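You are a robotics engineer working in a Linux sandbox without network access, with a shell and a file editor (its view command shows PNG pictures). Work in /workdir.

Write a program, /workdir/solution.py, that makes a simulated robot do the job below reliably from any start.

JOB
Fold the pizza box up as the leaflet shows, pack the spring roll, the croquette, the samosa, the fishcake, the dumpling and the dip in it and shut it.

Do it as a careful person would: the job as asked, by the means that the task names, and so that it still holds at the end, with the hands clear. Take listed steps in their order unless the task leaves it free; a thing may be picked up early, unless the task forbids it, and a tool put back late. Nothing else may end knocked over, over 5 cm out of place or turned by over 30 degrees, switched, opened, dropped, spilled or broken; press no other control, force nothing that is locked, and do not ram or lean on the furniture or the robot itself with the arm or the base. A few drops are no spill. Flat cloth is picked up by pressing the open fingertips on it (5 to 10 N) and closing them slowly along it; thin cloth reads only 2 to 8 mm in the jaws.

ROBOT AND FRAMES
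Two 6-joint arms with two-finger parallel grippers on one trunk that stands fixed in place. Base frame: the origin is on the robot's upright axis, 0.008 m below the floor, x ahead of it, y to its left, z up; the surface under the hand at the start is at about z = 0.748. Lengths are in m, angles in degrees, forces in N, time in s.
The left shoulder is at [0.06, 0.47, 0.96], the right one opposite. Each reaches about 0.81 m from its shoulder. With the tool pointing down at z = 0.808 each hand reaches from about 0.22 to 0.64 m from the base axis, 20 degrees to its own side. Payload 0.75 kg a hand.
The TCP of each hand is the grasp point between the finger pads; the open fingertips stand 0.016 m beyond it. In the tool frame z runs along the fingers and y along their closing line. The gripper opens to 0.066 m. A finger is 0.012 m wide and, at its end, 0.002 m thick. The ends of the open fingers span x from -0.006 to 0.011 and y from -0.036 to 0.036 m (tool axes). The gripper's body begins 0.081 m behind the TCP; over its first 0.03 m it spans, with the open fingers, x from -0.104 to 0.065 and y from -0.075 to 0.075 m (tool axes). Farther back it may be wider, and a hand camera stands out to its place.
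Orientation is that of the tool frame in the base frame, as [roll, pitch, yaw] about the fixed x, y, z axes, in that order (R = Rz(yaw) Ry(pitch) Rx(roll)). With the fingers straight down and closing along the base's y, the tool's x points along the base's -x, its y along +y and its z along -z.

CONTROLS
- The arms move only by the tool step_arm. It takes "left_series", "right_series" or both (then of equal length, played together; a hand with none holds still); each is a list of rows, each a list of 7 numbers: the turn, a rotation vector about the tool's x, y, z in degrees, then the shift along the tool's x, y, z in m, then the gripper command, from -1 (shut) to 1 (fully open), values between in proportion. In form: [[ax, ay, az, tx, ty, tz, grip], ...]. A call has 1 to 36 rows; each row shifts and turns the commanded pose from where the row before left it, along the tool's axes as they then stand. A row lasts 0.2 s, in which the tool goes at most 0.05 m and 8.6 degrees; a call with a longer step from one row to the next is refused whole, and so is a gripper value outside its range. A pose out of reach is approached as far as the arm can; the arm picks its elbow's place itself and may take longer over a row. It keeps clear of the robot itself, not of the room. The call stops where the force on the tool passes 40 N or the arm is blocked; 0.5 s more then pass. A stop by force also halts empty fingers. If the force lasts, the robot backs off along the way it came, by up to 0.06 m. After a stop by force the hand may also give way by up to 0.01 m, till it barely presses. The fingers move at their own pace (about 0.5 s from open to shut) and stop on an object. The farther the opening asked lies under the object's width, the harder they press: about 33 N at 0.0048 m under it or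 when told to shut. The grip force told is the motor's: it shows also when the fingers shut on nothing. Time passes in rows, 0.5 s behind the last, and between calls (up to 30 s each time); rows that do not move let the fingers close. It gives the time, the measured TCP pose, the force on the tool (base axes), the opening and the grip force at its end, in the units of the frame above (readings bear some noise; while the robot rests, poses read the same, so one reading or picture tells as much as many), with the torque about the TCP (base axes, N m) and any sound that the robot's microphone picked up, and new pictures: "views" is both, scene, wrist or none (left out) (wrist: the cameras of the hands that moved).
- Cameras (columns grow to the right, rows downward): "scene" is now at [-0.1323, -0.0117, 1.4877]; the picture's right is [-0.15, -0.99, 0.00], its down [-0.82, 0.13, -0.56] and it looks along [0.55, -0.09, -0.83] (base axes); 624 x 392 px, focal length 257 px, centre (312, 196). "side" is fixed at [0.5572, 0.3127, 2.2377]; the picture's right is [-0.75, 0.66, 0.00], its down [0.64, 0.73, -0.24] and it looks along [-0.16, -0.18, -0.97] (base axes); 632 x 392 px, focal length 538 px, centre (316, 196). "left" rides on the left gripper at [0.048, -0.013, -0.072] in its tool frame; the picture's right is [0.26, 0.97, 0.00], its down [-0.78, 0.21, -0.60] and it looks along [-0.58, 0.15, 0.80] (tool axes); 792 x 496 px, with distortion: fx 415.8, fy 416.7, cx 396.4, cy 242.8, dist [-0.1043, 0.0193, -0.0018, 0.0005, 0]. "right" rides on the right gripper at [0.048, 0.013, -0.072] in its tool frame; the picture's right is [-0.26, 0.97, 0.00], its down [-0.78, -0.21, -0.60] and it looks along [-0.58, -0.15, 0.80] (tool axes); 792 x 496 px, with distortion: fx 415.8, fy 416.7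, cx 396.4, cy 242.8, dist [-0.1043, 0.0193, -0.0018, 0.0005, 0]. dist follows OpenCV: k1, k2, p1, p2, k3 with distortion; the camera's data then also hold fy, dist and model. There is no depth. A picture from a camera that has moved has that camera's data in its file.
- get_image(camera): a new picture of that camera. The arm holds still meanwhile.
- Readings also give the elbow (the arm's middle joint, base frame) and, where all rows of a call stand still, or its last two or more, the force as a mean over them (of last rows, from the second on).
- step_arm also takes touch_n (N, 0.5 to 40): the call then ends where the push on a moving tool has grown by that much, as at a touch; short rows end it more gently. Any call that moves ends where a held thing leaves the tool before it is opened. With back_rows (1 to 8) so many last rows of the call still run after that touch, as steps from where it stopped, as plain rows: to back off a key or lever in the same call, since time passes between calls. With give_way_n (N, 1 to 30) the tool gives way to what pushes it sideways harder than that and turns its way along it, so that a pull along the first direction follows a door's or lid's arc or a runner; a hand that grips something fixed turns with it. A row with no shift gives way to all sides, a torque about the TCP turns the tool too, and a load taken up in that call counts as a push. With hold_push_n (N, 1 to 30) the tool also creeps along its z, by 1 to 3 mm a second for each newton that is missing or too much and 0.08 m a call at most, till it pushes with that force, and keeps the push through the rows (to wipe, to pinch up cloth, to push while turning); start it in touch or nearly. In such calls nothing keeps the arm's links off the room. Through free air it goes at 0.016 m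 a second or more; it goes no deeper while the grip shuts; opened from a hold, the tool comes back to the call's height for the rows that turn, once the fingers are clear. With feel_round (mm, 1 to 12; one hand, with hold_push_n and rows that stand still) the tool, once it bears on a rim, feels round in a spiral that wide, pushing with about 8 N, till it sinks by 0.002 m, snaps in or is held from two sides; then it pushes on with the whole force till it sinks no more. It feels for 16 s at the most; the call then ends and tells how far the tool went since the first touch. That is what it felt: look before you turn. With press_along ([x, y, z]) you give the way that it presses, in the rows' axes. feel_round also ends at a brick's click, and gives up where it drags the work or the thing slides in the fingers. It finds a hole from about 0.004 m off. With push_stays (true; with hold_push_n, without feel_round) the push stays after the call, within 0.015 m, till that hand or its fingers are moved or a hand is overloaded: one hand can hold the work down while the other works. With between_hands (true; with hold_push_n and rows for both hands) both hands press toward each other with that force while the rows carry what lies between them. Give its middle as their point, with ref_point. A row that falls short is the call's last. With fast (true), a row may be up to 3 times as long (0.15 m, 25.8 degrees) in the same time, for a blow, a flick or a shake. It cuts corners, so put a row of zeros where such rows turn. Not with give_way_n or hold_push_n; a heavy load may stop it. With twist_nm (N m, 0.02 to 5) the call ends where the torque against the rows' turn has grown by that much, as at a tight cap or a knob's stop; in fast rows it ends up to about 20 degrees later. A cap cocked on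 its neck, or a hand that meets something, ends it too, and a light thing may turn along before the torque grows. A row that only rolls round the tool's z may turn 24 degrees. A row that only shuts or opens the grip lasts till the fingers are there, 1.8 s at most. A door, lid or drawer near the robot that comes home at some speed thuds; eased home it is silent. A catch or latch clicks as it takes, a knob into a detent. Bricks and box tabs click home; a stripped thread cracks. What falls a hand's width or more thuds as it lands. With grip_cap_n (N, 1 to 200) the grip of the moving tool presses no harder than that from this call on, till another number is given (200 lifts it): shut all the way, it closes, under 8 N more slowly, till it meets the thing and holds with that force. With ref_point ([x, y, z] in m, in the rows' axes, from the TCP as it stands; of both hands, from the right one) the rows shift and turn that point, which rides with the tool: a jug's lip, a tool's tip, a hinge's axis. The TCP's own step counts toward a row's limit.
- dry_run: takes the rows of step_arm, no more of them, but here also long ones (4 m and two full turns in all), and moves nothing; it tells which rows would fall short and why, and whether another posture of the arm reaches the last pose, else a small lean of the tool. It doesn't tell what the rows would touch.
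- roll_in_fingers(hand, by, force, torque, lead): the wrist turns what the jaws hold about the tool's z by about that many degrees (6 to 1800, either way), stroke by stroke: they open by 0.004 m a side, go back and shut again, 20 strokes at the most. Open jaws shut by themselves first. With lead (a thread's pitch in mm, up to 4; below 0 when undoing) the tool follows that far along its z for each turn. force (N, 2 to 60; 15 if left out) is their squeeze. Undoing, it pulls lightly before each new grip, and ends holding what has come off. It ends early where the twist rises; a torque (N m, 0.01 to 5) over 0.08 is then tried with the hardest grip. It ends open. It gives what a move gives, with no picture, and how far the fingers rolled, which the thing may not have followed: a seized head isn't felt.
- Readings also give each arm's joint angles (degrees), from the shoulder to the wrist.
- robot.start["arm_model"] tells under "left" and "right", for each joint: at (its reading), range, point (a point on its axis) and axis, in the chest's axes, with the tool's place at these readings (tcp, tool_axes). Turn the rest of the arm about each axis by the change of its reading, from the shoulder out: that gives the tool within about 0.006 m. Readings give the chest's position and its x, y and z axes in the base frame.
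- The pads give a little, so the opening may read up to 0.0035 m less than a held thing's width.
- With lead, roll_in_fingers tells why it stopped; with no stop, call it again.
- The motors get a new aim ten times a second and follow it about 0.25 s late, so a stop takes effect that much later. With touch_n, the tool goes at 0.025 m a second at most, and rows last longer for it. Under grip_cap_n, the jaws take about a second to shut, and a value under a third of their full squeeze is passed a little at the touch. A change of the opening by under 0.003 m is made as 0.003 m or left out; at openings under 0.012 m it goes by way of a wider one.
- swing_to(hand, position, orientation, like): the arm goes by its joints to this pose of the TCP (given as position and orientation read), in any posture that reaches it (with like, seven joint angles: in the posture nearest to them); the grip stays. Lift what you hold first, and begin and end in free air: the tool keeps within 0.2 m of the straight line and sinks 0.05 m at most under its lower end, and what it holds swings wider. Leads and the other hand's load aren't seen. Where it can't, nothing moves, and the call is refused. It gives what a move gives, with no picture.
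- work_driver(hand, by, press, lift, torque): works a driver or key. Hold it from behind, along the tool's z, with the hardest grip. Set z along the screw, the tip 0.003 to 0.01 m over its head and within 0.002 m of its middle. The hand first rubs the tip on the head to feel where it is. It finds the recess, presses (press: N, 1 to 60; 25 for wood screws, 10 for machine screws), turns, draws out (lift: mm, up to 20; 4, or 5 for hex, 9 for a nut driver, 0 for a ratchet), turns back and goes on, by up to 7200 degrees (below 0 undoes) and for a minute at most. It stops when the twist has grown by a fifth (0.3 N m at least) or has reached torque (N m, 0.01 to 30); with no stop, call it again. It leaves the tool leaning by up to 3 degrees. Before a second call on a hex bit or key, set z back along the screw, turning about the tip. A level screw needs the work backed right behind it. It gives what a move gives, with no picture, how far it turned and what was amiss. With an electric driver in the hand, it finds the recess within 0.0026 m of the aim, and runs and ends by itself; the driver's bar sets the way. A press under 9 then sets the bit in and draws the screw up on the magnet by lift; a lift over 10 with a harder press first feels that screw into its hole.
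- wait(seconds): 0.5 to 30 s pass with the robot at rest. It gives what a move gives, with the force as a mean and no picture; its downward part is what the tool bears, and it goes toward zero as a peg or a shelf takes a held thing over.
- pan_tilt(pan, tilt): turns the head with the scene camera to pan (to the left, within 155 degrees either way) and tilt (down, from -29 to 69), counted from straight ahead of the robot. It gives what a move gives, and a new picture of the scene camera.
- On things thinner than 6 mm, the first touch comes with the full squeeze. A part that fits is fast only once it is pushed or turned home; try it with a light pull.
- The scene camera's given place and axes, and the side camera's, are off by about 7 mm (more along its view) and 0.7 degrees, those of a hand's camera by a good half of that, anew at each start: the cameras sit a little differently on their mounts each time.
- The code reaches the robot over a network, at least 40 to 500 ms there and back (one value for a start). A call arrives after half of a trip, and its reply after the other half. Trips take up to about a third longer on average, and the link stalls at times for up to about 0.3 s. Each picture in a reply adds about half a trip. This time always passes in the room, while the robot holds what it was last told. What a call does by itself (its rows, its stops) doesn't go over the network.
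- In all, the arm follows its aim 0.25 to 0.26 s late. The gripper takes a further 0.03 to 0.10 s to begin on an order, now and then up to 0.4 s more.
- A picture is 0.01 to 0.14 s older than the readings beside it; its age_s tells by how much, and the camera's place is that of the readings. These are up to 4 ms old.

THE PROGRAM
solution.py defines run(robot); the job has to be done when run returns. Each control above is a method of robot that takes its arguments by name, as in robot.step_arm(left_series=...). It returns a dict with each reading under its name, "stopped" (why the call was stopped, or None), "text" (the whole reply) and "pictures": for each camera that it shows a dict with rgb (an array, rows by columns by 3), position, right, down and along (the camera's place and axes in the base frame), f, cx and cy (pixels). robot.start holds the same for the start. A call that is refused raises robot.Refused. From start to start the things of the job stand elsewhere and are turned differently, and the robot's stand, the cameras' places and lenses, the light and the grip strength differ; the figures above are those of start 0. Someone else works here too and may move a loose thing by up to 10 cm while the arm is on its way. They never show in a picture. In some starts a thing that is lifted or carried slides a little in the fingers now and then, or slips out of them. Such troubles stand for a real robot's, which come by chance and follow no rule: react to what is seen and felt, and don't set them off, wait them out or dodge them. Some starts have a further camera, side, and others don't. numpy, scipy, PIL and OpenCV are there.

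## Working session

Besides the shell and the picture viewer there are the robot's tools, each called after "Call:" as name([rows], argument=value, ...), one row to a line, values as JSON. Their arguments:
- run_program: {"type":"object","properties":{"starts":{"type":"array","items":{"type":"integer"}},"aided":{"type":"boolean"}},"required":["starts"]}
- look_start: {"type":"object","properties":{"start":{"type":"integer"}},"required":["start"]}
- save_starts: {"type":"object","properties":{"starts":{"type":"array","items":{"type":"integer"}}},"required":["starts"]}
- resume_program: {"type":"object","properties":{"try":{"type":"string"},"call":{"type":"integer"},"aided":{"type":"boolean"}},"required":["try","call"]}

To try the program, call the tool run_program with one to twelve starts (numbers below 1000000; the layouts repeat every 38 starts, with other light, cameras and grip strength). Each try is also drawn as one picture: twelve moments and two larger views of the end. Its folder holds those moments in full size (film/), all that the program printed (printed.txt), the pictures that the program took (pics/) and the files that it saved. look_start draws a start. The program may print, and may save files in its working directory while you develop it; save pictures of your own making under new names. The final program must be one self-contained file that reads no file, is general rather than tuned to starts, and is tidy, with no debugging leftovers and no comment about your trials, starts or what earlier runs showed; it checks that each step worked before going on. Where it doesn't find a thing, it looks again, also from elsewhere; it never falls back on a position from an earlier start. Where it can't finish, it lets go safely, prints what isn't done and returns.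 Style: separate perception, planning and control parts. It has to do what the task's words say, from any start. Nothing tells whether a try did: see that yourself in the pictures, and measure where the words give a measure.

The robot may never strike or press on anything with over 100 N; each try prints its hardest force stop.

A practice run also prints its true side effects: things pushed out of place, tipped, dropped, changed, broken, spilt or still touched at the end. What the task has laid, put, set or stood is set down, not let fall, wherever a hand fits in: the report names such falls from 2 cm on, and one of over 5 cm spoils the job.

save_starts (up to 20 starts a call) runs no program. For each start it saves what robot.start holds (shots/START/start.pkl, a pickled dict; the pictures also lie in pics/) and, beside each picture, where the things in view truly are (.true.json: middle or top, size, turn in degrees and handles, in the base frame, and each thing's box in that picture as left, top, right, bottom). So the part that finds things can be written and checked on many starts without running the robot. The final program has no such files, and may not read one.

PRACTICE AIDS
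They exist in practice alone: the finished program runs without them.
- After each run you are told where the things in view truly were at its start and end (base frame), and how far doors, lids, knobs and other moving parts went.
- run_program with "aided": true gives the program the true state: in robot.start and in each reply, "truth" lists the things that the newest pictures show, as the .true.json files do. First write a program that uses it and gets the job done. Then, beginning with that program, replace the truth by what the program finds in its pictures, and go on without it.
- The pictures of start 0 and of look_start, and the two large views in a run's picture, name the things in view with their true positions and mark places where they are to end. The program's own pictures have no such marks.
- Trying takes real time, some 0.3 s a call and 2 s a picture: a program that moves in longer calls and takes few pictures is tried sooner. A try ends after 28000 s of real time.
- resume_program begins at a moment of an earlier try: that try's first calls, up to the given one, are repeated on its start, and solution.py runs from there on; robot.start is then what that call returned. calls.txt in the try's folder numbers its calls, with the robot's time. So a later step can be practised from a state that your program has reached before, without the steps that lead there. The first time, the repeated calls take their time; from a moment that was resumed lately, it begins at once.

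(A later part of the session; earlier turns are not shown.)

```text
truly, at the start (base frame, m): pizza box middle [0.314, 0.058, 0.735], turned 9.0 degrees; spring roll middle [0.47, -0.423, 0.755], turned 18.0 degrees; pizza box inside top [0.314, 0.06, 0.736], turned 9.0 degrees; croquette middle [0.493, -0.348, 0.756], turned 9.0 degrees; samosa middle [0.406, -0.354, 0.753], turned 24.0 degrees; fishcake middle [0.479, -0.269, 0.752], turned 14.0 degrees; dumpling middle [0.393, -0.274, 0.756], turned 6.0 degrees; dip middle [0.415, -0.197, 0.759], turned 29.0 degrees; pizza box front wall middle [0.335, -0.073, 0.735], turned to -0.0 degrees (shut 90.0, open 0.0); pizza box right side middle [0.44, 0.078, 0.735], turned to 0.0 degrees (shut 90.0, open 0.0); pizza box wall top middle [0.339, -0.101, 0.735], turned to -0.0 degrees (shut 90.0, open 0.0); pizza box right front ear middle [0.46, -0.053, 0.735], turned to -0.0 degrees (shut 90.0, open 0.0); pizza box inner wall middle [0.344, -0.129, 0.735], turned to 0.0 degrees (shut 90.0, open 0.0); pizza box left side middle [0.188, 0.038, 0.735], turned to 0.0 degrees (shut 90.0, open 0.0); pizza box left front ear middle [0.209, -0.093, 0.735], turned to -0.0 degrees (shut 90.0, open 0.0); pizza box back wall middle [0.294, 0.189, 0.735], turned to -0.0 degrees (shut 90.0, open 0.0)
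truly, at the end (base frame, m): pizza box middle [0.341, 0.077, 0.735], turned -2.0 degrees; spring roll middle [0.288, 0.117, 0.748], turned 95.0 degrees; pizza box inside top [0.341, 0.078, 0.736], turned -2.0 degrees; croquette middle [0.395, 0.091, 0.749], turned 83.0 degrees; samosa middle [0.343, 0.141, 0.746], turned 2.0 degrees; fishcake middle [0.33, 0.072, 0.745], turned 12.0 degrees; dumpling middle [0.376, 0.023, 0.749], turned 5.0 degrees; dip middle [0.301, 0.033, 0.752], turned 27.0 degrees; chopping board middle [0.443, -0.311, 0.738], turned 13.0 degrees; pizza box back wall middle [0.345, 0.184, 0.76], turned to 87.9 degrees (shut 90.0, open 0.0); pizza box right back ear middle [0.418, 0.178, 0.76], turned to 89.5 degrees (shut 90.0, open 0.0); pizza box lid middle [0.341, 0.084, 0.784], turned to 92.9 degrees (shut 90.0, open 0.0)
truly, parts that move: pizza box front wall turns from 90 (shut) to 0 (open) degrees: -0 at the start, -0.9 to 91.3 on the way, 89.4 at the end; pizza box right side turns from 90 (shut) to 0 (open) degrees: 0 at the start, -0.1 to 140 on the way, 89.8 at the end; pizza box wall top turns from 90 (shut) to 0 (open) degrees: -0 at the start, -0.1 to 96.9 on the way, 89.5 at the end; pizza box right front ear turns from 90 (shut) to 0 (open) degrees: -0 at the start, -8.4 to 158 on the way, 89.6 at the end; pizza box inner wall turns from 90 (shut) to 0 (open) degrees: 0 at the start, -0.1 to 105.8 on the way, 89.7 at the end; pizza box left side turns from 90 (shut) to 0 (open) degrees: 0 at the start, -0.1 to 137.2 on the way, 89.7 at the end; pizza box left front ear turns from 90 (shut) to 0 (open) degrees: -0 at the start, -4 to 159.1 on the way, 89.6 at the end; pizza box back wall turns from 90 (shut) to 0 (open) degrees: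 -0 at the start, -1 to 90.6 on the way, 87.9 at the end
The box is folded, packed and shut.

start 473: the program ran to its end; ended at 1881 s after 957 calls; force stops 0; side effects: none; picture: runs/109_start473/film.png
truly, at the start (base frame, m): pizza box middle [0.384, 0.163, 0.738], turned -4.0 degrees; spring roll middle [0.343, -0.303, 0.758], turned -52.0 degrees; pizza box inside top [0.384, 0.165, 0.739], turned -4.0 degrees; croquette middle [0.422, -0.298, 0.759], turned -61.0 degrees; samosa middle [0.386, -0.219, 0.757], turned -46.0 degrees; fishcake middle [0.491, -0.257, 0.755], turned -56.0 degrees; dumpling middle [0.456, -0.179, 0.759], turned -64.0 degrees; dip middle [0.536, -0.172, 0.762], turned -41.0 degrees; pizza box front wall middle [0.374, 0.031, 0.738], turned to -0.0 degrees (shut 90.0, open 0.0); pizza box wall top middle [0.372, 0.003, 0.738], turned to -0.0 degrees (shut 90.0, open 0.0); pizza box inner wall middle [0.369, -0.026, 0.738], turned to 0.0 degrees (shut 90.0, open 0.0); pizza box left front ear middle [0.247, 0.041, 0.738], turned to -0.0 degrees (shut 90.0, open 0.0); pizza box left side middle [0.257, 0.173, 0.738], turned to 0.0 degrees (shut 90.0, open 0.0); pizza box right front ear middle [0.5, 0.021, 0.738], turned to -0.0 degrees (shut 90.0, open 0.0); pizza box right side middle [0.511, 0.153, 0.738], turned to 0.0 degrees (shut 90.0, open 0.0); chopping board middle [0.441, -0.237, 0.741], turned -56.0 degrees
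truly, at the end (base frame, m): pizza box middle [0.355, 0.058, 0.738], turned -8.0 degrees; spring roll middle [0.309, 0.098, 0.751], turned 86.0 degrees; pizza box inside top [0.355, 0.06, 0.739], turned -8.0 degrees; croquette middle [0.411, 0.07, 0.752], turned -98.0 degrees; samosa middle [0.364, 0.123, 0.75], turned -39.0 degrees; fishcake middle [0.359, 0.053, 0.748], turned -64.0 degrees; dumpling middle [0.384, 0.004, 0.752], turned -73.0 degrees; dip middle [0.308, 0.015, 0.755], turned -48.0 degrees; pizza box left back ear middle [0.297, 0.17, 0.763], turned to 91.6 degrees (shut 90.0, open 0.0); pizza box back wall middle [0.37, 0.165, 0.764], turned to 87.6 degrees (shut 90.0, open 0.0); chopping board middle [0.441, -0.237, 0.741], turned -56.0 degrees; pizza box right back ear middle [0.442, 0.15, 0.764], turned to 91.2 degrees (shut 90.0, open 0.0)
truly, parts that move: pizza box front wall turns from 90 (shut) to 0 (open) degrees: -0 at the start, -0.8 to 91.3 on the way, 89.4 at the end; pizza box wall top turns from 90 (shut) to 0 (open) degrees: -0 at the start, -0.1 to 98.2 on the way, 89 at the end; pizza box inner wall turns from 90 (shut) to 0 (open) degrees: 0 at the start, 0 to 109 on the way, 90.2 at the end; pizza box left front ear turns from 90 (shut) to 0 (open) degrees: -0 at the start, -4.9 to 158.5 on the way, 89.6 at the end; pizza box left side turns from 90 (shut) to 0 (open) degrees: 0 at the start, 0 to 137.8 on the way, 90.1 at the end; pizza box right front ear turns from 90 (shut) to 0 (open) degrees: -0 at the start, -8.8 to 152.9 on the way, 89.6 at the end; pizza box right side turns from 90 (shut) to 0 (open) degrees: 0 at the start, -0.1 to 140.2 on the way, 89.4 at the end; pizza box back wall turns from 90 (shut) to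 0 (open) degrees: -0 at the start, -2.8 to 90.6 on the way, 87.6 at the end
The box is folded, packed and shut.

start 474: the program ran to its end; ended at 2144 s after 1069 calls; force stops 1, the hardest at 40 N; side effects: none; picture: runs/109_start474/film.png
truly, at the start (base frame, m): pizza box middle [0.387, 0.289, 0.741], turned 5.0 degrees; spring roll middle [0.544, -0.065, 0.762], turned 99.0 degrees; pizza box inside top [0.387, 0.291, 0.743], turned 5.0 degrees; croquette middle [0.473, -0.032, 0.762], turned 90.0 degrees; samosa middle [0.467, -0.118, 0.76], turned 105.0 degrees; fishcake middle [0.393, -0.034, 0.759], turned 95.0 degrees; dumpling middle [0.386, -0.12, 0.763], turned 87.0 degrees; dip middle [0.312, -0.087, 0.765], turned 110.0 degrees; chopping board middle [0.427, -0.076, 0.745], turned 95.0 degrees; pizza box front wall middle [0.398, 0.157, 0.741], turned to -0.0 degrees (shut 90.0, open 0.0); pizza box wall top middle [0.4, 0.129, 0.741], turned to -0.0 degrees (shut 90.0, open 0.0); pizza box left front ear middle [0.272, 0.147, 0.741], turned to -0.0 degrees (shut 90.0, open 0.0); pizza box left side middle [0.26, 0.279, 0.741], turned to 0.0 degrees (shut 90.0, open 0.0); pizza box inner wall middle [0.403, 0.1, 0.741], turned to 0.0 degrees (shut 90.0, open 0.0); pizza box right front ear middle [0.525, 0.168, 0.741], turned to -0.0 degrees (shut 90.0, open 0.0); pizza box right side middle [0.514, 0.3, 0.741], turned to 0.0 degrees (shut 90.0, open 0.0)
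truly, at the end (base frame, m): pizza box middle [0.377, 0.145, 0.741], turned 0.0 degrees; spring roll middle [0.324, 0.182, 0.755], turned -94.0 degrees; pizza box inside top [0.377, 0.146, 0.743], turned 0.0 degrees; croquette middle [0.433, 0.165, 0.755], turned 93.0 degrees; samosa middle [0.381, 0.204, 0.753], turned -178.0 degrees; fishcake middle [0.381, 0.14, 0.752], turned 126.0 degrees; dumpling middle [0.414, 0.097, 0.756], turned 57.0 degrees; dip middle [0.339, 0.1, 0.758], turned 110.0 degrees; pizza box left back ear middle [0.305, 0.249, 0.767], turned to 89.5 degrees (shut 90.0, open 0.0); pizza box back wall middle [0.378, 0.252, 0.767], turned to 87.6 degrees (shut 90.0, open 0.0); pizza box lid middle [0.377, 0.152, 0.792], turned to 92.5 degrees (shut 90.0, open 0.0); pizza box left lid wing middle [0.281, 0.149, 0.772], turned to 92.9 degrees (shut 90.0, open 0.0); pizza box left side middle [0.275, 0.145, 0.767], turned to 90.2 degrees (shut 90.0, open 0.0); pizza box right lid wing middle [0.473, 0.148, 0.772], turned to 91.2 degrees (shut 90.0, open 0.0); pizza box right side middle [0.479, 0.144, 0.767], turned to 89.4 degrees (shut 90.0, open 0.0)
truly, parts that move: pizza box front wall turns from 90 (shut) to 0 (open) degrees: -0 at the start, -3.8 to 91.3 on the way, 89.4 at the end; pizza box wall top turns from 90 (shut) to 0 (open) degrees: -0 at the start, -0.1 to 97.6 on the way, 89.4 at the end; pizza box left front ear turns from 90 (shut) to 0 (open) degrees: -0 at the start, -3.8 to 158.6 on the way, 89.6 at the end; pizza box left side turns from 90 (shut) to 0 (open) degrees: 0 at the start, -0.1 to 137.2 on the way, 90.2 at the end; pizza box inner wall turns from 90 (shut) to 0 (open) degrees: 0 at the start, 0 to 109.3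 on the way, 89.8 at the end; pizza box right front ear turns from 90 (shut) to 0 (open) degrees: -0 at the start, -1.9 to 158.4 on the way, 89.6 at the end; pizza box right side turns from 90 (shut) to 0 (open) degrees: 0 at the start, 0 to 136 on the way, 89.4 at the end; pizza box back wall turns from 90 (shut) to 0 (open) degrees: -0 at the start, -0.7 to 90.6 on the way, 87.6 at the end
Trying to fold the sides up: the left arm was stopped in row 6 (left hand): the force on the tool passed its limit at 40 N (the readings are from after the stop); the commanded pose is now the measured one
The box is folded, packed and shut.

start 475: the program ran to its end; ended at 1985 s after 956 calls; force stops 0; side effects: none; picture: runs/109_start475/film.png
truly, at the start (base frame, m): pizza box middle [0.362, 0.089, 0.735], turned -7.0 degrees; spring roll middle [0.694, -0.243, 0.755], turned 92.0 degrees; pizza box inside top [0.362, 0.091, 0.736], turned -7.0 degrees; croquette middle [0.627, -0.201, 0.756], turned 83.0 degrees; samosa middle [0.61, -0.286, 0.754], turned 98.0 degrees; fishcake middle [0.547, -0.193, 0.752], turned 88.0 degrees; dumpling middle [0.529, -0.278, 0.756], turned 80.0 degrees; dip middle [0.461, -0.235, 0.759], turned 103.0 degrees; pizza box front wall middle [0.346, -0.042, 0.735], turned to -0.0 degrees (shut 90.0, open 0.0); pizza box left side middle [0.236, 0.104, 0.735], turned to 0.0 degrees (shut 90.0, open 0.0); pizza box wall top middle [0.343, -0.071, 0.735], turned to -0.0 degrees (shut 90.0, open 0.0); pizza box right side middle [0.488, 0.074, 0.735], turned to 0.0 degrees (shut 90.0, open 0.0); pizza box left front ear middle [0.22, -0.027, 0.735], turned to -0.0 degrees (shut 90.0, open 0.0); pizza box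 back wall middle [0.378, 0.22, 0.735], turned to -0.0 degrees (shut 90.0, open 0.0); pizza box inner wall middle [0.339, -0.099, 0.735], turned to 0.0 degrees (shut 90.0, open 0.0); pizza box right front ear middle [0.472, -0.058, 0.735], turned to -0.0 degrees (shut 90.0, open 0.0)
truly, at the end (base frame, m): pizza box middle [0.349, 0.064, 0.735], turned 0.0 degrees; spring roll middle [0.295, 0.102, 0.748], turned -91.0 degrees; pizza box inside top [0.349, 0.065, 0.736], turned 0.0 degrees; croquette middle [0.4, 0.081, 0.749], turned 87.0 degrees; samosa middle [0.354, 0.111, 0.747], turned 148.0 degrees; fishcake middle [0.344, 0.058, 0.745], turned 88.0 degrees; dumpling middle [0.386, 0.01, 0.749], turned 79.0 degrees; dip middle [0.314, 0.015, 0.752], turned 101.0 degrees; pizza box left back ear middle [0.277, 0.167, 0.761], turned to 90.6 degrees (shut 90.0, open 0.0); pizza box back wall middle [0.35, 0.171, 0.76], turned to 89.0 degrees (shut 90.0, open 0.0)
truly, parts that move: pizza box front wall turns from 90 (shut) to 0 (open) degrees: -0 at the start, -0.2 to 91.3 on the way, 89.4 at the end; pizza box left side turns from 90 (shut) to 0 (open) degrees: 0 at the start, 0 to 137.9 on the way, 89.5 at the end; pizza box wall top turns from 90 (shut) to 0 (open) degrees: -0 at the start, -0 to 98.6 on the way, 90.2 at the end; pizza box right side turns from 90 (shut) to 0 (open) degrees: 0 at the start, -0.1 to 140.2 on the way, 89.7 at the end; pizza box left front ear turns from 90 (shut) to 0 (open) degrees: -0 at the start, -5 to 157.8 on the way, 89.6 at the end; pizza box back wall turns from 90 (shut) to 0 (open) degrees: -0 at the start, -2.1 to 90.6 on the way, 89 at the end; pizza box inner wall turns from 90 (shut) to 0 (open) degrees: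 0 at the start, 0 to 108.4 on the way, 89 at the end; pizza box right front ear turns from 90 (shut) to 0 (open) degrees: -0 at the start, -8.9 to 158 on the way, 89.6 at the end
The box is folded, packed and shut.

start 476: the program ran to its end; ended at 2519 s after 1272 calls; force stops 0; side effects: none; picture: runs/109_start476/film.png
truly, at the start (base frame, m): pizza box middle [0.458, 0.305, 0.748], turned -13.0 degrees; spring roll middle [0.431, -0.028, 0.768], turned -137.0 degrees; pizza box inside top [0.458, 0.307, 0.75], turned -13.0 degrees; croquette middle [0.443, -0.106, 0.769], turned -146.0 degrees; samosa middle [0.519, -0.062, 0.767], turned -131.0 degrees; fishcake middle [0.49, -0.171, 0.766], turned -141.0 degrees; dumpling middle [0.565, -0.128, 0.77], turned -149.0 degrees; dip middle [0.579, -0.208, 0.772], turned -126.0 degrees; pizza box front wall middle [0.429, 0.176, 0.748], turned to -0.0 degrees (shut 90.0, open 0.0); pizza box wall top middle [0.423, 0.148, 0.748], turned to -0.0 degrees (shut 90.0, open 0.0); pizza box inner wall middle [0.416, 0.12, 0.748], turned to 0.0 degrees (shut 90.0, open 0.0); pizza box left front ear middle [0.305, 0.203, 0.748], turned to -0.0 degrees (shut 90.0, open 0.0); pizza box left side middle [0.334, 0.333, 0.748], turned to 0.0 degrees (shut 90.0, open 0.0); pizza box right front ear middle [0.553, 0.148, 0.748], turned to -0.0 degrees (shut 90.0, open 0.0); pizza box right side middle [0.582, 0.277, 0.748], turned to 0.0 degrees (shut 90.0, open 0.0); chopping board middle [0.506, -0.119, 0.752], turned -141.0 degrees
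truly, at the end (base frame, m): pizza box middle [0.375, 0.182, 0.748], turned -9.0 degrees; spring roll middle [0.33, 0.225, 0.761], turned 82.0 degrees; pizza box inside top [0.376, 0.184, 0.75], turned -9.0 degrees; croquette middle [0.425, 0.196, 0.762], turned -99.0 degrees; samosa middle [0.386, 0.236, 0.76], turned -133.0 degrees; fishcake middle [0.373, 0.179, 0.759], turned 179.0 degrees; dumpling middle [0.405, 0.135, 0.763], turned -121.0 degrees; dip middle [0.33, 0.144, 0.765], turned -135.0 degrees; pizza box left back ear middle [0.32, 0.296, 0.774], turned to 89.5 degrees (shut 90.0, open 0.0); pizza box back wall middle [0.393, 0.288, 0.774], turned to 87.6 degrees (shut 90.0, open 0.0); pizza box left lid wing middle [0.281, 0.202, 0.776], turned to 92.5 degrees (shut 90.0, open 0.0); pizza box lid middle [0.376, 0.189, 0.796], turned to 93.9 degrees (shut 90.0, open 0.0); pizza box right back ear middle [0.464, 0.272, 0.774], turned to 89.5 degrees (shut 90.0, open 0.0); pizza box left side middle [0.275, 0.199, 0.774], turned to 89.6 degrees (shut 90.0, open 0.0); pizza box right lid wing middle [0.471, 0.171, 0.776], turned to 90.8 degrees (shut 90.0, open 0.0); pizza box right side middle [0.476, 0.166, 0.774], turned to 89.7 degrees (shut 90.0, open 0.0)
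truly, parts that move: pizza box front wall turns from 90 (shut) to 0 (open) degrees: -0 at the start, -10.1 to 91.3 on the way, 89.4 at the end; pizza box wall top turns from 90 (shut) to 0 (open) degrees: -0 at the start, -0.1 to 97.9 on the way, 91 at the end; pizza box inner wall turns from 90 (shut) to 0 (open) degrees: 0 at the start, 0 to 105.2 on the way, 88.2 at the end; pizza box left front ear turns from 90 (shut) to 0 (open) degrees: -0 at the start, -5.1 to 156.9 on the way, 89.6 at the end; pizza box left side turns from 90 (shut) to 0 (open) degrees: 0 at the start, -0.1 to 137.9 on the way, 89.6 at the end; pizza box right front ear turns from 90 (shut) to 0 (open) degrees: -0 at the start, -14.9 to 154.2 on the way, 89.6 at the end; pizza box right side turns from 90 (shut) to 0 (open) degrees: 0 at the start, -0.1 to 142.1 on the way, 89.7 at the end; pizza box back wall turns from 90 (shut) to 0 (open) degrees: -0 at the start, -0.6 to 90.6 on the way, 87.6 at the end
Trying to fold the sides up: the far side would not come up
The box is folded, packed and shut.

start 477: the program ran to its end; ended at 1828 s after 953 calls; force stops 0; side effects: none; picture: runs/109_start477/film.png
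truly, at the start (base frame, m): pizza box middle [0.372, 0.108, 0.742], turned -10.0 degrees; spring roll middle [0.627, -0.19, 0.763], turned 120.0 degrees; pizza box inside top [0.372, 0.109, 0.744], turned -10.0 degrees; croquette middle [0.549, -0.184, 0.763], turned 111.0 degrees; samosa middle [0.574, -0.267, 0.761], turned 126.0 degrees; fishcake middle [0.475, -0.215, 0.76], turned 116.0 degrees; dumpling middle [0.499, -0.298, 0.764], turned 108.0 degrees; dip middle [0.419, -0.293, 0.766], turned 131.0 degrees; pizza box front wall middle [0.348, -0.022, 0.742], turned to -0.0 degrees (shut 90.0, open 0.0); chopping board middle [0.522, -0.242, 0.746], turned 116.0 degrees; pizza box wall top middle [0.343, -0.051, 0.742], turned to -0.0 degrees (shut 90.0, open 0.0); pizza box left side middle [0.247, 0.131, 0.742], turned to 0.0 degrees (shut 90.0, open 0.0); pizza box left front ear middle [0.223, 0.0, 0.742], turned to -0.0 degrees (shut 90.0, open 0.0); pizza box inner wall middle [0.338, -0.079, 0.742], turned to 0.0 degrees (shut 90.0, open 0.0); pizza box right side middle [0.497, 0.085, 0.742], turned to 0.0 degrees (shut 90.0, open 0.0); pizza box right front ear middle [0.473, -0.046, 0.742], turned to -0.0 degrees (shut 90.0, open 0.0)
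truly, at the end (base frame, m): pizza box middle [0.347, 0.075, 0.742], turned -1.0 degrees; spring roll middle [0.296, 0.111, 0.756], turned -86.0 degrees; pizza box inside top [0.347, 0.077, 0.744], turned -1.0 degrees; croquette middle [0.399, 0.095, 0.756], turned 87.0 degrees; samosa middle [0.353, 0.132, 0.754], turned -151.0 degrees; fishcake middle [0.339, 0.069, 0.753], turned 116.0 degrees; dumpling middle [0.384, 0.023, 0.757], turned 107.0 degrees; dip middle [0.314, 0.033, 0.759], turned 129.0 degrees; pizza box left back ear middle [0.275, 0.18, 0.768], turned to 89.6 degrees (shut 90.0, open 0.0); pizza box back wall middle [0.348, 0.183, 0.768], turned to 87.5 degrees (shut 90.0, open 0.0); pizza box right back ear middle [0.421, 0.178, 0.768], turned to 89.6 degrees (shut 90.0, open 0.0); chopping board middle [0.522, -0.242, 0.746], turned 116.0 degrees; pizza box lid middle [0.347, 0.082, 0.793], turned to 92.3 degrees (shut 90.0, open 0.0)
truly, parts that move: pizza box front wall turns from 90 (shut) to 0 (open) degrees: -0 at the start, -0.5 to 91.3 on the way, 89.4 at the end; pizza box wall top turns from 90 (shut) to 0 (open) degrees: -0 at the start, -0.1 to 98.1 on the way, 89.4 at the end; pizza box left side turns from 90 (shut) to 0 (open) degrees: 0 at the start, -0.1 to 138 on the way, 89.6 at the end; pizza box left front ear turns from 90 (shut) to 0 (open) degrees: -0 at the start, -5.2 to 158.7 on the way, 89.6 at the end; pizza box inner wall turns from 90 (shut) to 0 (open) degrees: 0 at the start, 0 to 108.9 on the way, 89.8 at the end; pizza box right side turns from 90 (shut) to 0 (open) degrees: 0 at the start, -0.1 to 141.1 on the way, 89.4 at the end; pizza box right front ear turns from 90 (shut) to 0 (open) degrees: -0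 at the start, -10.9 to 154.4 on the way, 89.6 at the end; pizza box back wall turns from 90 (shut) to 0 (open) degrees: -0 at the start, -2.7 to 90.6 on the way, 87.5 at the end
The box is folded, packed and shut.

start 478: the program ran to its end; ended at 2004 s after 1041 calls; force stops 0; side effects: none; picture: runs/109_start478/film.png
truly, at the start (base frame, m): pizza box middle [0.48, 0.208, 0.741], turned -8.0 degrees; spring roll middle [0.429, -0.108, 0.761], turned -137.0 degrees; pizza box inside top [0.481, 0.209, 0.743], turned -8.0 degrees; croquette middle [0.44, -0.186, 0.762], turned -146.0 degrees; samosa middle [0.516, -0.144, 0.76], turned -131.0 degrees; fishcake middle [0.487, -0.252, 0.759], turned -141.0 degrees; dumpling middle [0.562, -0.21, 0.763], turned -149.0 degrees; dip middle [0.575, -0.29, 0.765], turned -126.0 degrees; pizza box left front ear middle [0.337, 0.093, 0.741], turned to -0.0 degrees (shut 90.0, open 0.0); pizza box left side middle [0.354, 0.225, 0.741], turned to 0.0 degrees (shut 90.0, open 0.0); pizza box front wall middle [0.463, 0.077, 0.741], turned to -0.0 degrees (shut 90.0, open 0.0); pizza box wall top middle [0.459, 0.048, 0.741], turned to -0.0 degrees (shut 90.0, open 0.0); pizza box inner wall middle [0.455, 0.02, 0.741], turned to 0.0 degrees (shut 90.0, open 0.0); chopping board middle [0.503, -0.2, 0.745], turned -141.0 degrees; pizza box left back ear middle [0.372, 0.355, 0.741], turned to 0.0 degrees (shut 90.0, open 0.0); pizza box right front ear middle [0.589, 0.059, 0.741], turned to -0.0 degrees (shut 90.0, open 0.0)
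truly, at the end (base frame, m): pizza box middle [0.376, 0.108, 0.741], turned -7.0 degrees; spring roll middle [0.33, 0.152, 0.754], turned 84.0 degrees; pizza box inside top [0.377, 0.11, 0.743], turned -7.0 degrees; croquette middle [0.431, 0.121, 0.755], turned -96.0 degrees; samosa middle [0.383, 0.158, 0.753], turned 110.0 degrees; fishcake middle [0.375, 0.092, 0.752], turned -149.0 degrees; dumpling middle [0.406, 0.053, 0.756], turned -156.0 degrees; dip middle [0.333, 0.061, 0.758], turned -133.0 degrees; pizza box left back ear middle [0.317, 0.22, 0.767], turned to 90.0 degrees (shut 90.0, open 0.0); pizza box back wall middle [0.39, 0.214, 0.767], turned to 88.6 degrees (shut 90.0, open 0.0); pizza box right back ear middle [0.462, 0.2, 0.767], turned to 91.0 degrees (shut 90.0, open 0.0); pizza box left lid wing middle [0.282, 0.124, 0.768], turned to 93.4 degrees (shut 90.0, open 0.0); pizza box lid middle [0.377, 0.114, 0.789], turned to 93.3 degrees (shut 90.0, open 0.0); pizza box left side middle [0.276, 0.121, 0.767], turned to 89.7 degrees (shut 90.0, open 0.0); chopping board middle [0.503, -0.2, 0.745], turned -141.0 degrees
truly, parts that move: pizza box left front ear turns from 90 (shut) to 0 (open) degrees: -0 at the start, -4.8 to 158 on the way, 89.6 at the end; pizza box left side turns from 90 (shut) to 0 (open) degrees: 0 at the start, -0.1 to 137.7 on the way, 89.7 at the end; pizza box front wall turns from 90 (shut) to 0 (open) degrees: -0 at the start, -8.2 to 91.3 on the way, 89.4 at the end; pizza box wall top turns from 90 (shut) to 0 (open) degrees: -0 at the start, -0.1 to 98 on the way, 89.6 at the end; pizza box inner wall turns from 90 (shut) to 0 (open) degrees: 0 at the start, 0 to 109 on the way, 89.6 at the end; pizza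 box left back ear turns from 90 (shut) to 0 (open) degrees: 0 at the start, -4.9 to 158.8 on the way, 90 at the end; pizza box right front ear turns from 90 (shut) to 0 (open) degrees: -0 at the start, -11.8 to 156.1 on the way, 89.6 at the end; pizza box back wall turns from 90 (shut) to 0 (open) degrees: -0 at the start, -0.5 to 90.6 on the way, 88.6 at the end
The box is folded, packed and shut.

start 479: the program ran to its end; ended at 2044 s after 995 calls; force stops 0; side effects: none; picture: runs/109_start479/film.png
truly, at the start (base frame, m): pizza box middle [0.434, 0.171, 0.737], turned -9.0 degrees; spring roll middle [0.429, -0.179, 0.757], turned -102.0 degrees; pizza box inside top [0.435, 0.173, 0.738], turned -9.0 degrees; croquette middle [0.484, -0.236, 0.758], turned -111.0 degrees; samosa middle [0.521, -0.157, 0.756], turned -96.0 degrees; fishcake middle [0.559, -0.262, 0.754], turned -106.0 degrees; dumpling middle [0.597, -0.184, 0.758], turned -114.0 degrees; dip middle [0.653, -0.242, 0.761], turned -91.0 degrees; chopping board middle [0.543, -0.211, 0.74], turned -106.0 degrees; pizza box inner wall middle [0.404, -0.016, 0.737], turned to 0.0 degrees (shut 90.0, open 0.0); pizza box wall top middle [0.409, 0.012, 0.737], turned to -0.0 degrees (shut 90.0, open 0.0); pizza box left front ear middle [0.288, 0.061, 0.737], turned to -0.0 degrees (shut 90.0, open 0.0); pizza box front wall middle [0.413, 0.04, 0.737], turned to -0.0 degrees (shut 90.0, open 0.0); pizza box left side middle [0.309, 0.191, 0.737], turned to 0.0 degrees (shut 90.0, open 0.0); pizza box right front ear middle [0.538, 0.02, 0.737], turned to -0.0 degrees (shut 90.0, open 0.0); pizza box left back ear middle [0.33, 0.321, 0.737], turned to 0.0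 degrees (shut 90.0, open 0.0)
truly, at the end (base frame, m): pizza box middle [0.399, 0.047, 0.737], turned -7.0 degrees; spring roll middle [0.348, 0.091, 0.75], turned -91.0 degrees; pizza box inside top [0.399, 0.049, 0.738], turned -7.0 degrees; croquette middle [0.455, 0.056, 0.751], turned -100.0 degrees; samosa middle [0.414, 0.104, 0.749], turned -127.0 degrees; fishcake middle [0.397, 0.042, 0.747], turned -113.0 degrees; dumpling middle [0.428, -0.004, 0.751], turned -61.0 degrees; dip middle [0.353, 0.008, 0.754], turned -39.0 degrees; pizza box left back ear middle [0.339, 0.159, 0.763], turned to 89.5 degrees (shut 90.0, open 0.0); pizza box back wall middle [0.412, 0.154, 0.763], turned to 87.5 degrees (shut 90.0, open 0.0)
truly, parts that move: pizza box inner wall turns from 90 (shut) to 0 (open) degrees: 0 at the start, 0 to 108.6 on the way, 89.4 at the end; pizza box wall top turns from 90 (shut) to 0 (open) degrees: -0 at the start, -0.1 to 97.6 on the way, 89.8 at the end; pizza box left front ear turns from 90 (shut) to 0 (open) degrees: -0 at the start, -3.8 to 158.9 on the way, 89.6 at the end; pizza box front wall turns from 90 (shut) to 0 (open) degrees: -0 at the start, -2.4 to 91.3 on the way, 89.4 at the end; pizza box left side turns from 90 (shut) to 0 (open) degrees: 0 at the start, -0.1 to 137.3 on the way, 89.5 at the end; pizza box right front ear turns from 90 (shut) to 0 (open) degrees: -0 at the start, -9.7 to 159.2 on the way, 89.6 at the end; pizza box left back ear turns from 90 (shut) to 0 (open) degrees: 0 at the start, -4.3 to 158.7 on the way, 89.5 at the end; pizza box back wall turns from 90 (shut) to 0 (open) degrees: -0 at the start, -0.4 to 90.6 on the way, 87.5 at the end
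The box is folded, packed and shut.

start 480: the program ran to its end; ended at 1869 s after 971 calls; force stops 1, the hardest at 40 N; side effects: none; picture: runs/109_start480/film.png
truly, at the start (base frame, m): pizza box middle [0.437, 0.231, 0.747], turned -9.0 degrees; spring roll middle [0.666, -0.233, 0.767], turned 96.0 degrees; pizza box inside top [0.437, 0.233, 0.748], turned -9.0 degrees; croquette middle [0.596, -0.195, 0.768], turned 87.0 degrees; samosa middle [0.585, -0.282, 0.766], turned 102.0 degrees; fishcake middle [0.516, -0.194, 0.764], turned 92.0 degrees; dumpling middle [0.505, -0.279, 0.768], turned 84.0 degrees; dip middle [0.433, -0.242, 0.771], turned 107.0 degrees; chopping board middle [0.548, -0.237, 0.75], turned 92.0 degrees; pizza box left front ear middle [0.292, 0.119, 0.747], turned to -0.0 degrees (shut 90.0, open 0.0); pizza box wall top middle [0.413, 0.072, 0.747], turned to -0.0 degrees (shut 90.0, open 0.0); pizza box front wall middle [0.417, 0.1, 0.747], turned to -0.0 degrees (shut 90.0, open 0.0); pizza box inner wall middle [0.408, 0.044, 0.747], turned to 0.0 degrees (shut 90.0, open 0.0); pizza box left side middle [0.311, 0.25, 0.747], turned to 0.0 degrees (shut 90.0, open 0.0); pizza box right front ear middle [0.543, 0.081, 0.747], turned to -0.0 degrees (shut 90.0, open 0.0); pizza box right side middle [0.563, 0.212, 0.747], turned to 0.0 degrees (shut 90.0, open 0.0)
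truly, at the end (base frame, m): pizza box middle [0.339, 0.075, 0.747], turned 0.0 degrees; spring roll middle [0.29, 0.104, 0.76], turned -90.0 degrees; pizza box inside top [0.339, 0.076, 0.748], turned 0.0 degrees; croquette middle [0.39, 0.101, 0.761], turned 90.0 degrees; samosa middle [0.341, 0.123, 0.759], turned 142.0 degrees; fishcake middle [0.34, 0.073, 0.757], turned 93.0 degrees; dumpling middle [0.379, 0.021, 0.761], turned 84.0 degrees; dip middle [0.303, 0.027, 0.764], turned 104.0 degrees; pizza box back wall middle [0.339, 0.182, 0.773], turned to 87.6 degrees (shut 90.0, open 0.0); pizza box left back ear middle [0.266, 0.178, 0.772], turned to 89.6 degrees (shut 90.0, open 0.0); pizza box right back ear middle [0.412, 0.178, 0.773], turned to 90.0 degrees (shut 90.0, open 0.0); pizza box lid middle [0.339, 0.082, 0.797], turned to 92.8 degrees (shut 90.0, open 0.0); chopping board middle [0.548, -0.237, 0.75], turned 92.0 degrees
truly, parts that move: pizza box left front ear turns from 90 (shut) to 0 (open) degrees: -0 at the start, -5.6 to 157.5 on the way, 89.6 at the end; pizza box wall top turns from 90 (shut) to 0 (open) degrees: -0 at the start, -0.1 to 97.5 on the way, 89.6 at the end; pizza box front wall turns from 90 (shut) to 0 (open) degrees: -0 at the start, -3.3 to 91.3 on the way, 89.4 at the end; pizza box inner wall turns from 90 (shut) to 0 (open) degrees: 0 at the start, 0 to 108.6 on the way, 89.6 at the end; pizza box left side turns from 90 (shut) to 0 (open) degrees: 0 at the start, -0.1 to 138.1 on the way, 90 at the end; pizza box right front ear turns from 90 (shut) to 0 (open) degrees: -0 at the start, -13.7 to 158.6 on the way, 89.6 at the end; pizza box right side turns from 90 (shut) to 0 (open) degrees: 0 at the start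, -0.1 to 141.5 on the way, 89.5 at the end; pizza box left back ear turns from 90 (shut) to 0 (open) degrees: 0 at the start, -5.6 to 157.9 on the way, 89.6 at the end
Trying to fold the sides up: the left arm was stopped in row 1 (left hand): the force on the tool passed its limit at 40 N (the readings are from after the stop); the commanded pose is now the measured one
The box is folded, packed and shut.
```

```bash
cd /workdir; cat dev/fin.py; rm -f /tmp/m.png; OMP_NUM_THREADS=1 python dev/fin.py 109; ls runs/109_start479 runs/109_start479/film; ls runs/109_start479/pics | tail -8
```

```text
import cv2,glob,sys,os,numpy as np
ims=[]
for d in sorted(sum([glob.glob('/workdir/runs/%s*'%a) for a in sys.argv[1:]],[])):
    im=cv2.imread(sorted(glob.glob(d+'/film/*'))[-1]); hsv=cv2.cvtColor(im,cv2.COLOR_BGR2HSV)
    m=cv2.blur(((hsv[...,0]>18)&(hsv[...,0]<28)&(hsv[...,1]>160)&(hsv[...,1]<215)).astype(np.float32),(41,41)); y,x=np.unravel_index(m.argmax(),m.shape)
    x=int(np.clip(x,110,530)); y=int(np.clip(y,80,320)); c=cv2.resize(im[y-80:y+80,x-110:x+110],None,fx=1.5,fy=1.5,interpolation=cv2.INTER_CUBIC)
    c=np.clip(c*(200/np.percentile(c,98)),0,255).astype(np.uint8); cv2.putText(c,d[-3:],(3,16),0,0.6,(0,255,255),1,16); ims.append(c)
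while len(ims)%4: ims.append(ims[0]*0)
if os.path.exists('/tmp/m.png'): os.remove('/tmp/m.png')
cv2.imwrite('/tmp/m.png',np.vstack([np.hstack(ims[i:i+4]) for i in range(0,len(ims),4)]))
runs/109_start479:
calls.txt
film
film.png
pics
printed.txt
solution.py

runs/109_start479/film:
00_0s.png
01_247s.png
02_523s.png
03_803s.png
04_976s.png
05_1158s.png
06_1349s.png
07_1546s.png
08_1644s.png
09_1818s.png
10_1923s.png
11_2044s.png
982_scene.json
982_scene.png
988_left.json
988_left.png
989_right.json
989_right.png
990_scene.json
990_scene.png
```

View /tmp/m.png

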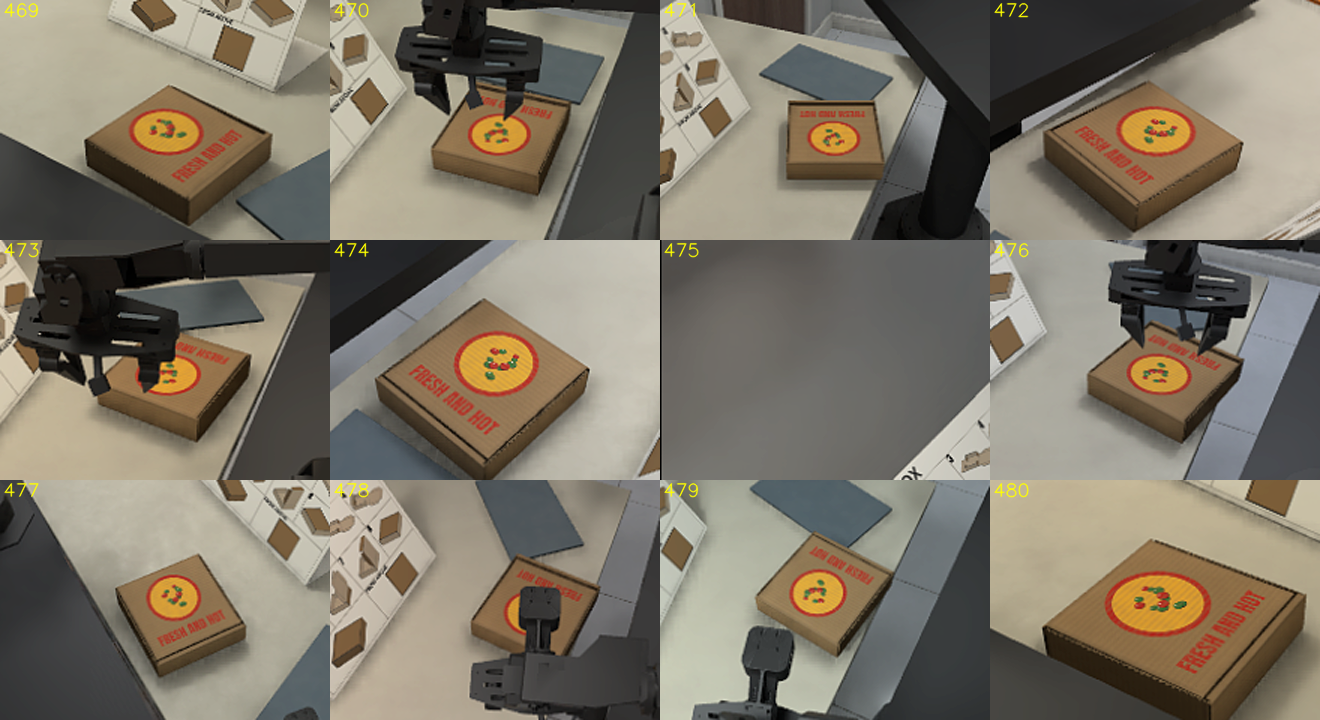

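```bash
cd /workdir; rm -f /tmp/m.png; python - <<'E'
import cv2,glob,numpy as np,os
d='runs/109_start475'
fs=sorted(glob.glob(d+'/pics/*.png'),key=lambda f:int(os.path.basename(f).split('_')[0]))[-3:]
ims=[cv2.resize(cv2.imread(f),(640,400)) for f in [sorted(glob.glob(d+'/film/*'))[-1]]+fs]
cv2.imwrite('/tmp/m.png',np.vstack([np.hstack(ims[:2]),np.hstack(ims[2:])])); print(fs)
E
```

```text
['runs/109_start475/pics/993_right.png', 'runs/109_start475/pics/994_left.png', 'runs/109_start475/pics/995_scene.png']
```

View /tmp/m.png

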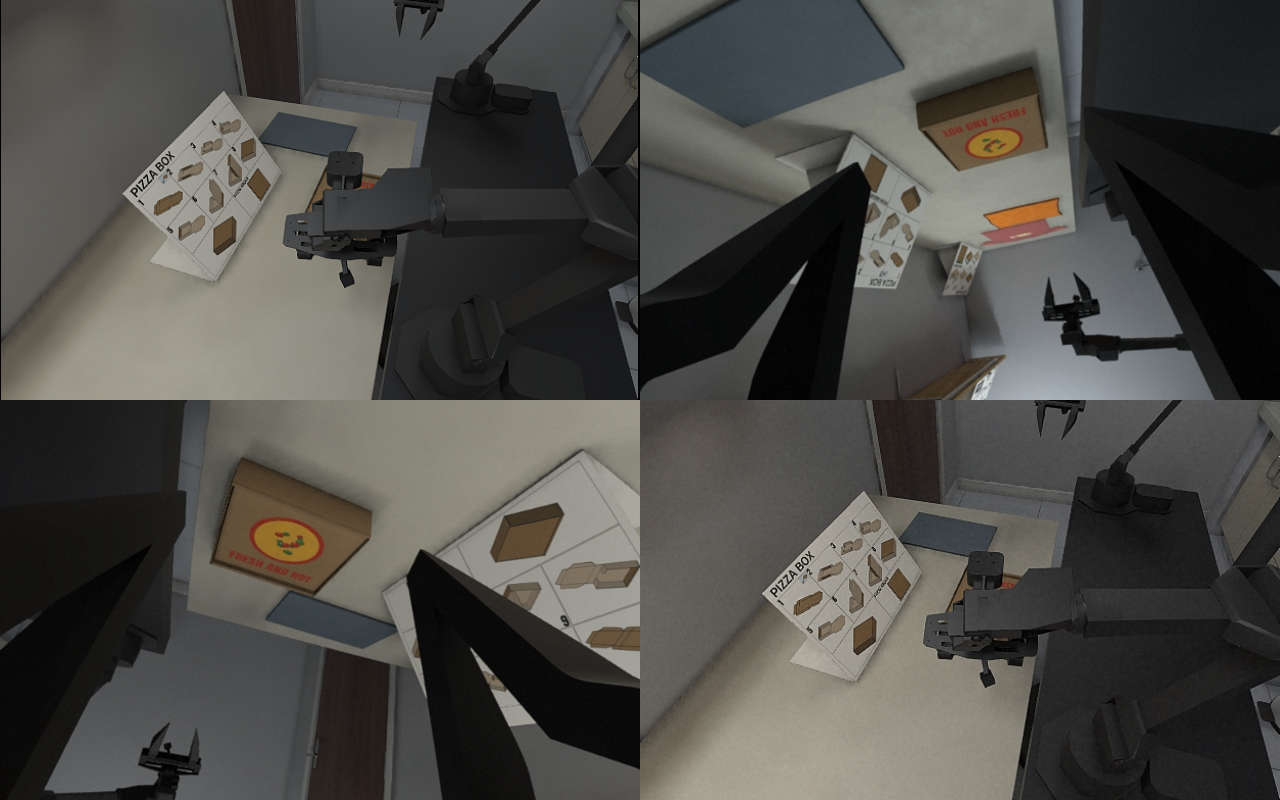

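```bash
cd /workdir; cmp solution.py old/solution_final_109.py && echo same; grep -nEi "trial|earlier|practice|tuned|debug|todo|\bruns?\b|start [0-9]|layout" solution.py; grep -n "print(" solution.py; grep -nE "import (os|sys|pickle|json)|np\.load|imread" solution.py
```

```text
same
330:        """Frame in the middle of a crease: x runs out along the panel when folded by the angle, z is its inner face."""
1899:        """How many rows were run: one that falls short is its call's last, and the command stays where it got to."""
2270:    push *= max(0.85 ** arm.stops, 0.6)  # an arm that has run into its force limit presses less
2811:def run(robot):
2806:            print(f"Trying to {text}: {setback}")
2818:    print("Not done: " + "; ".join(text for text, _ in steps) if steps else "The box is folded, packed and shut.")
```

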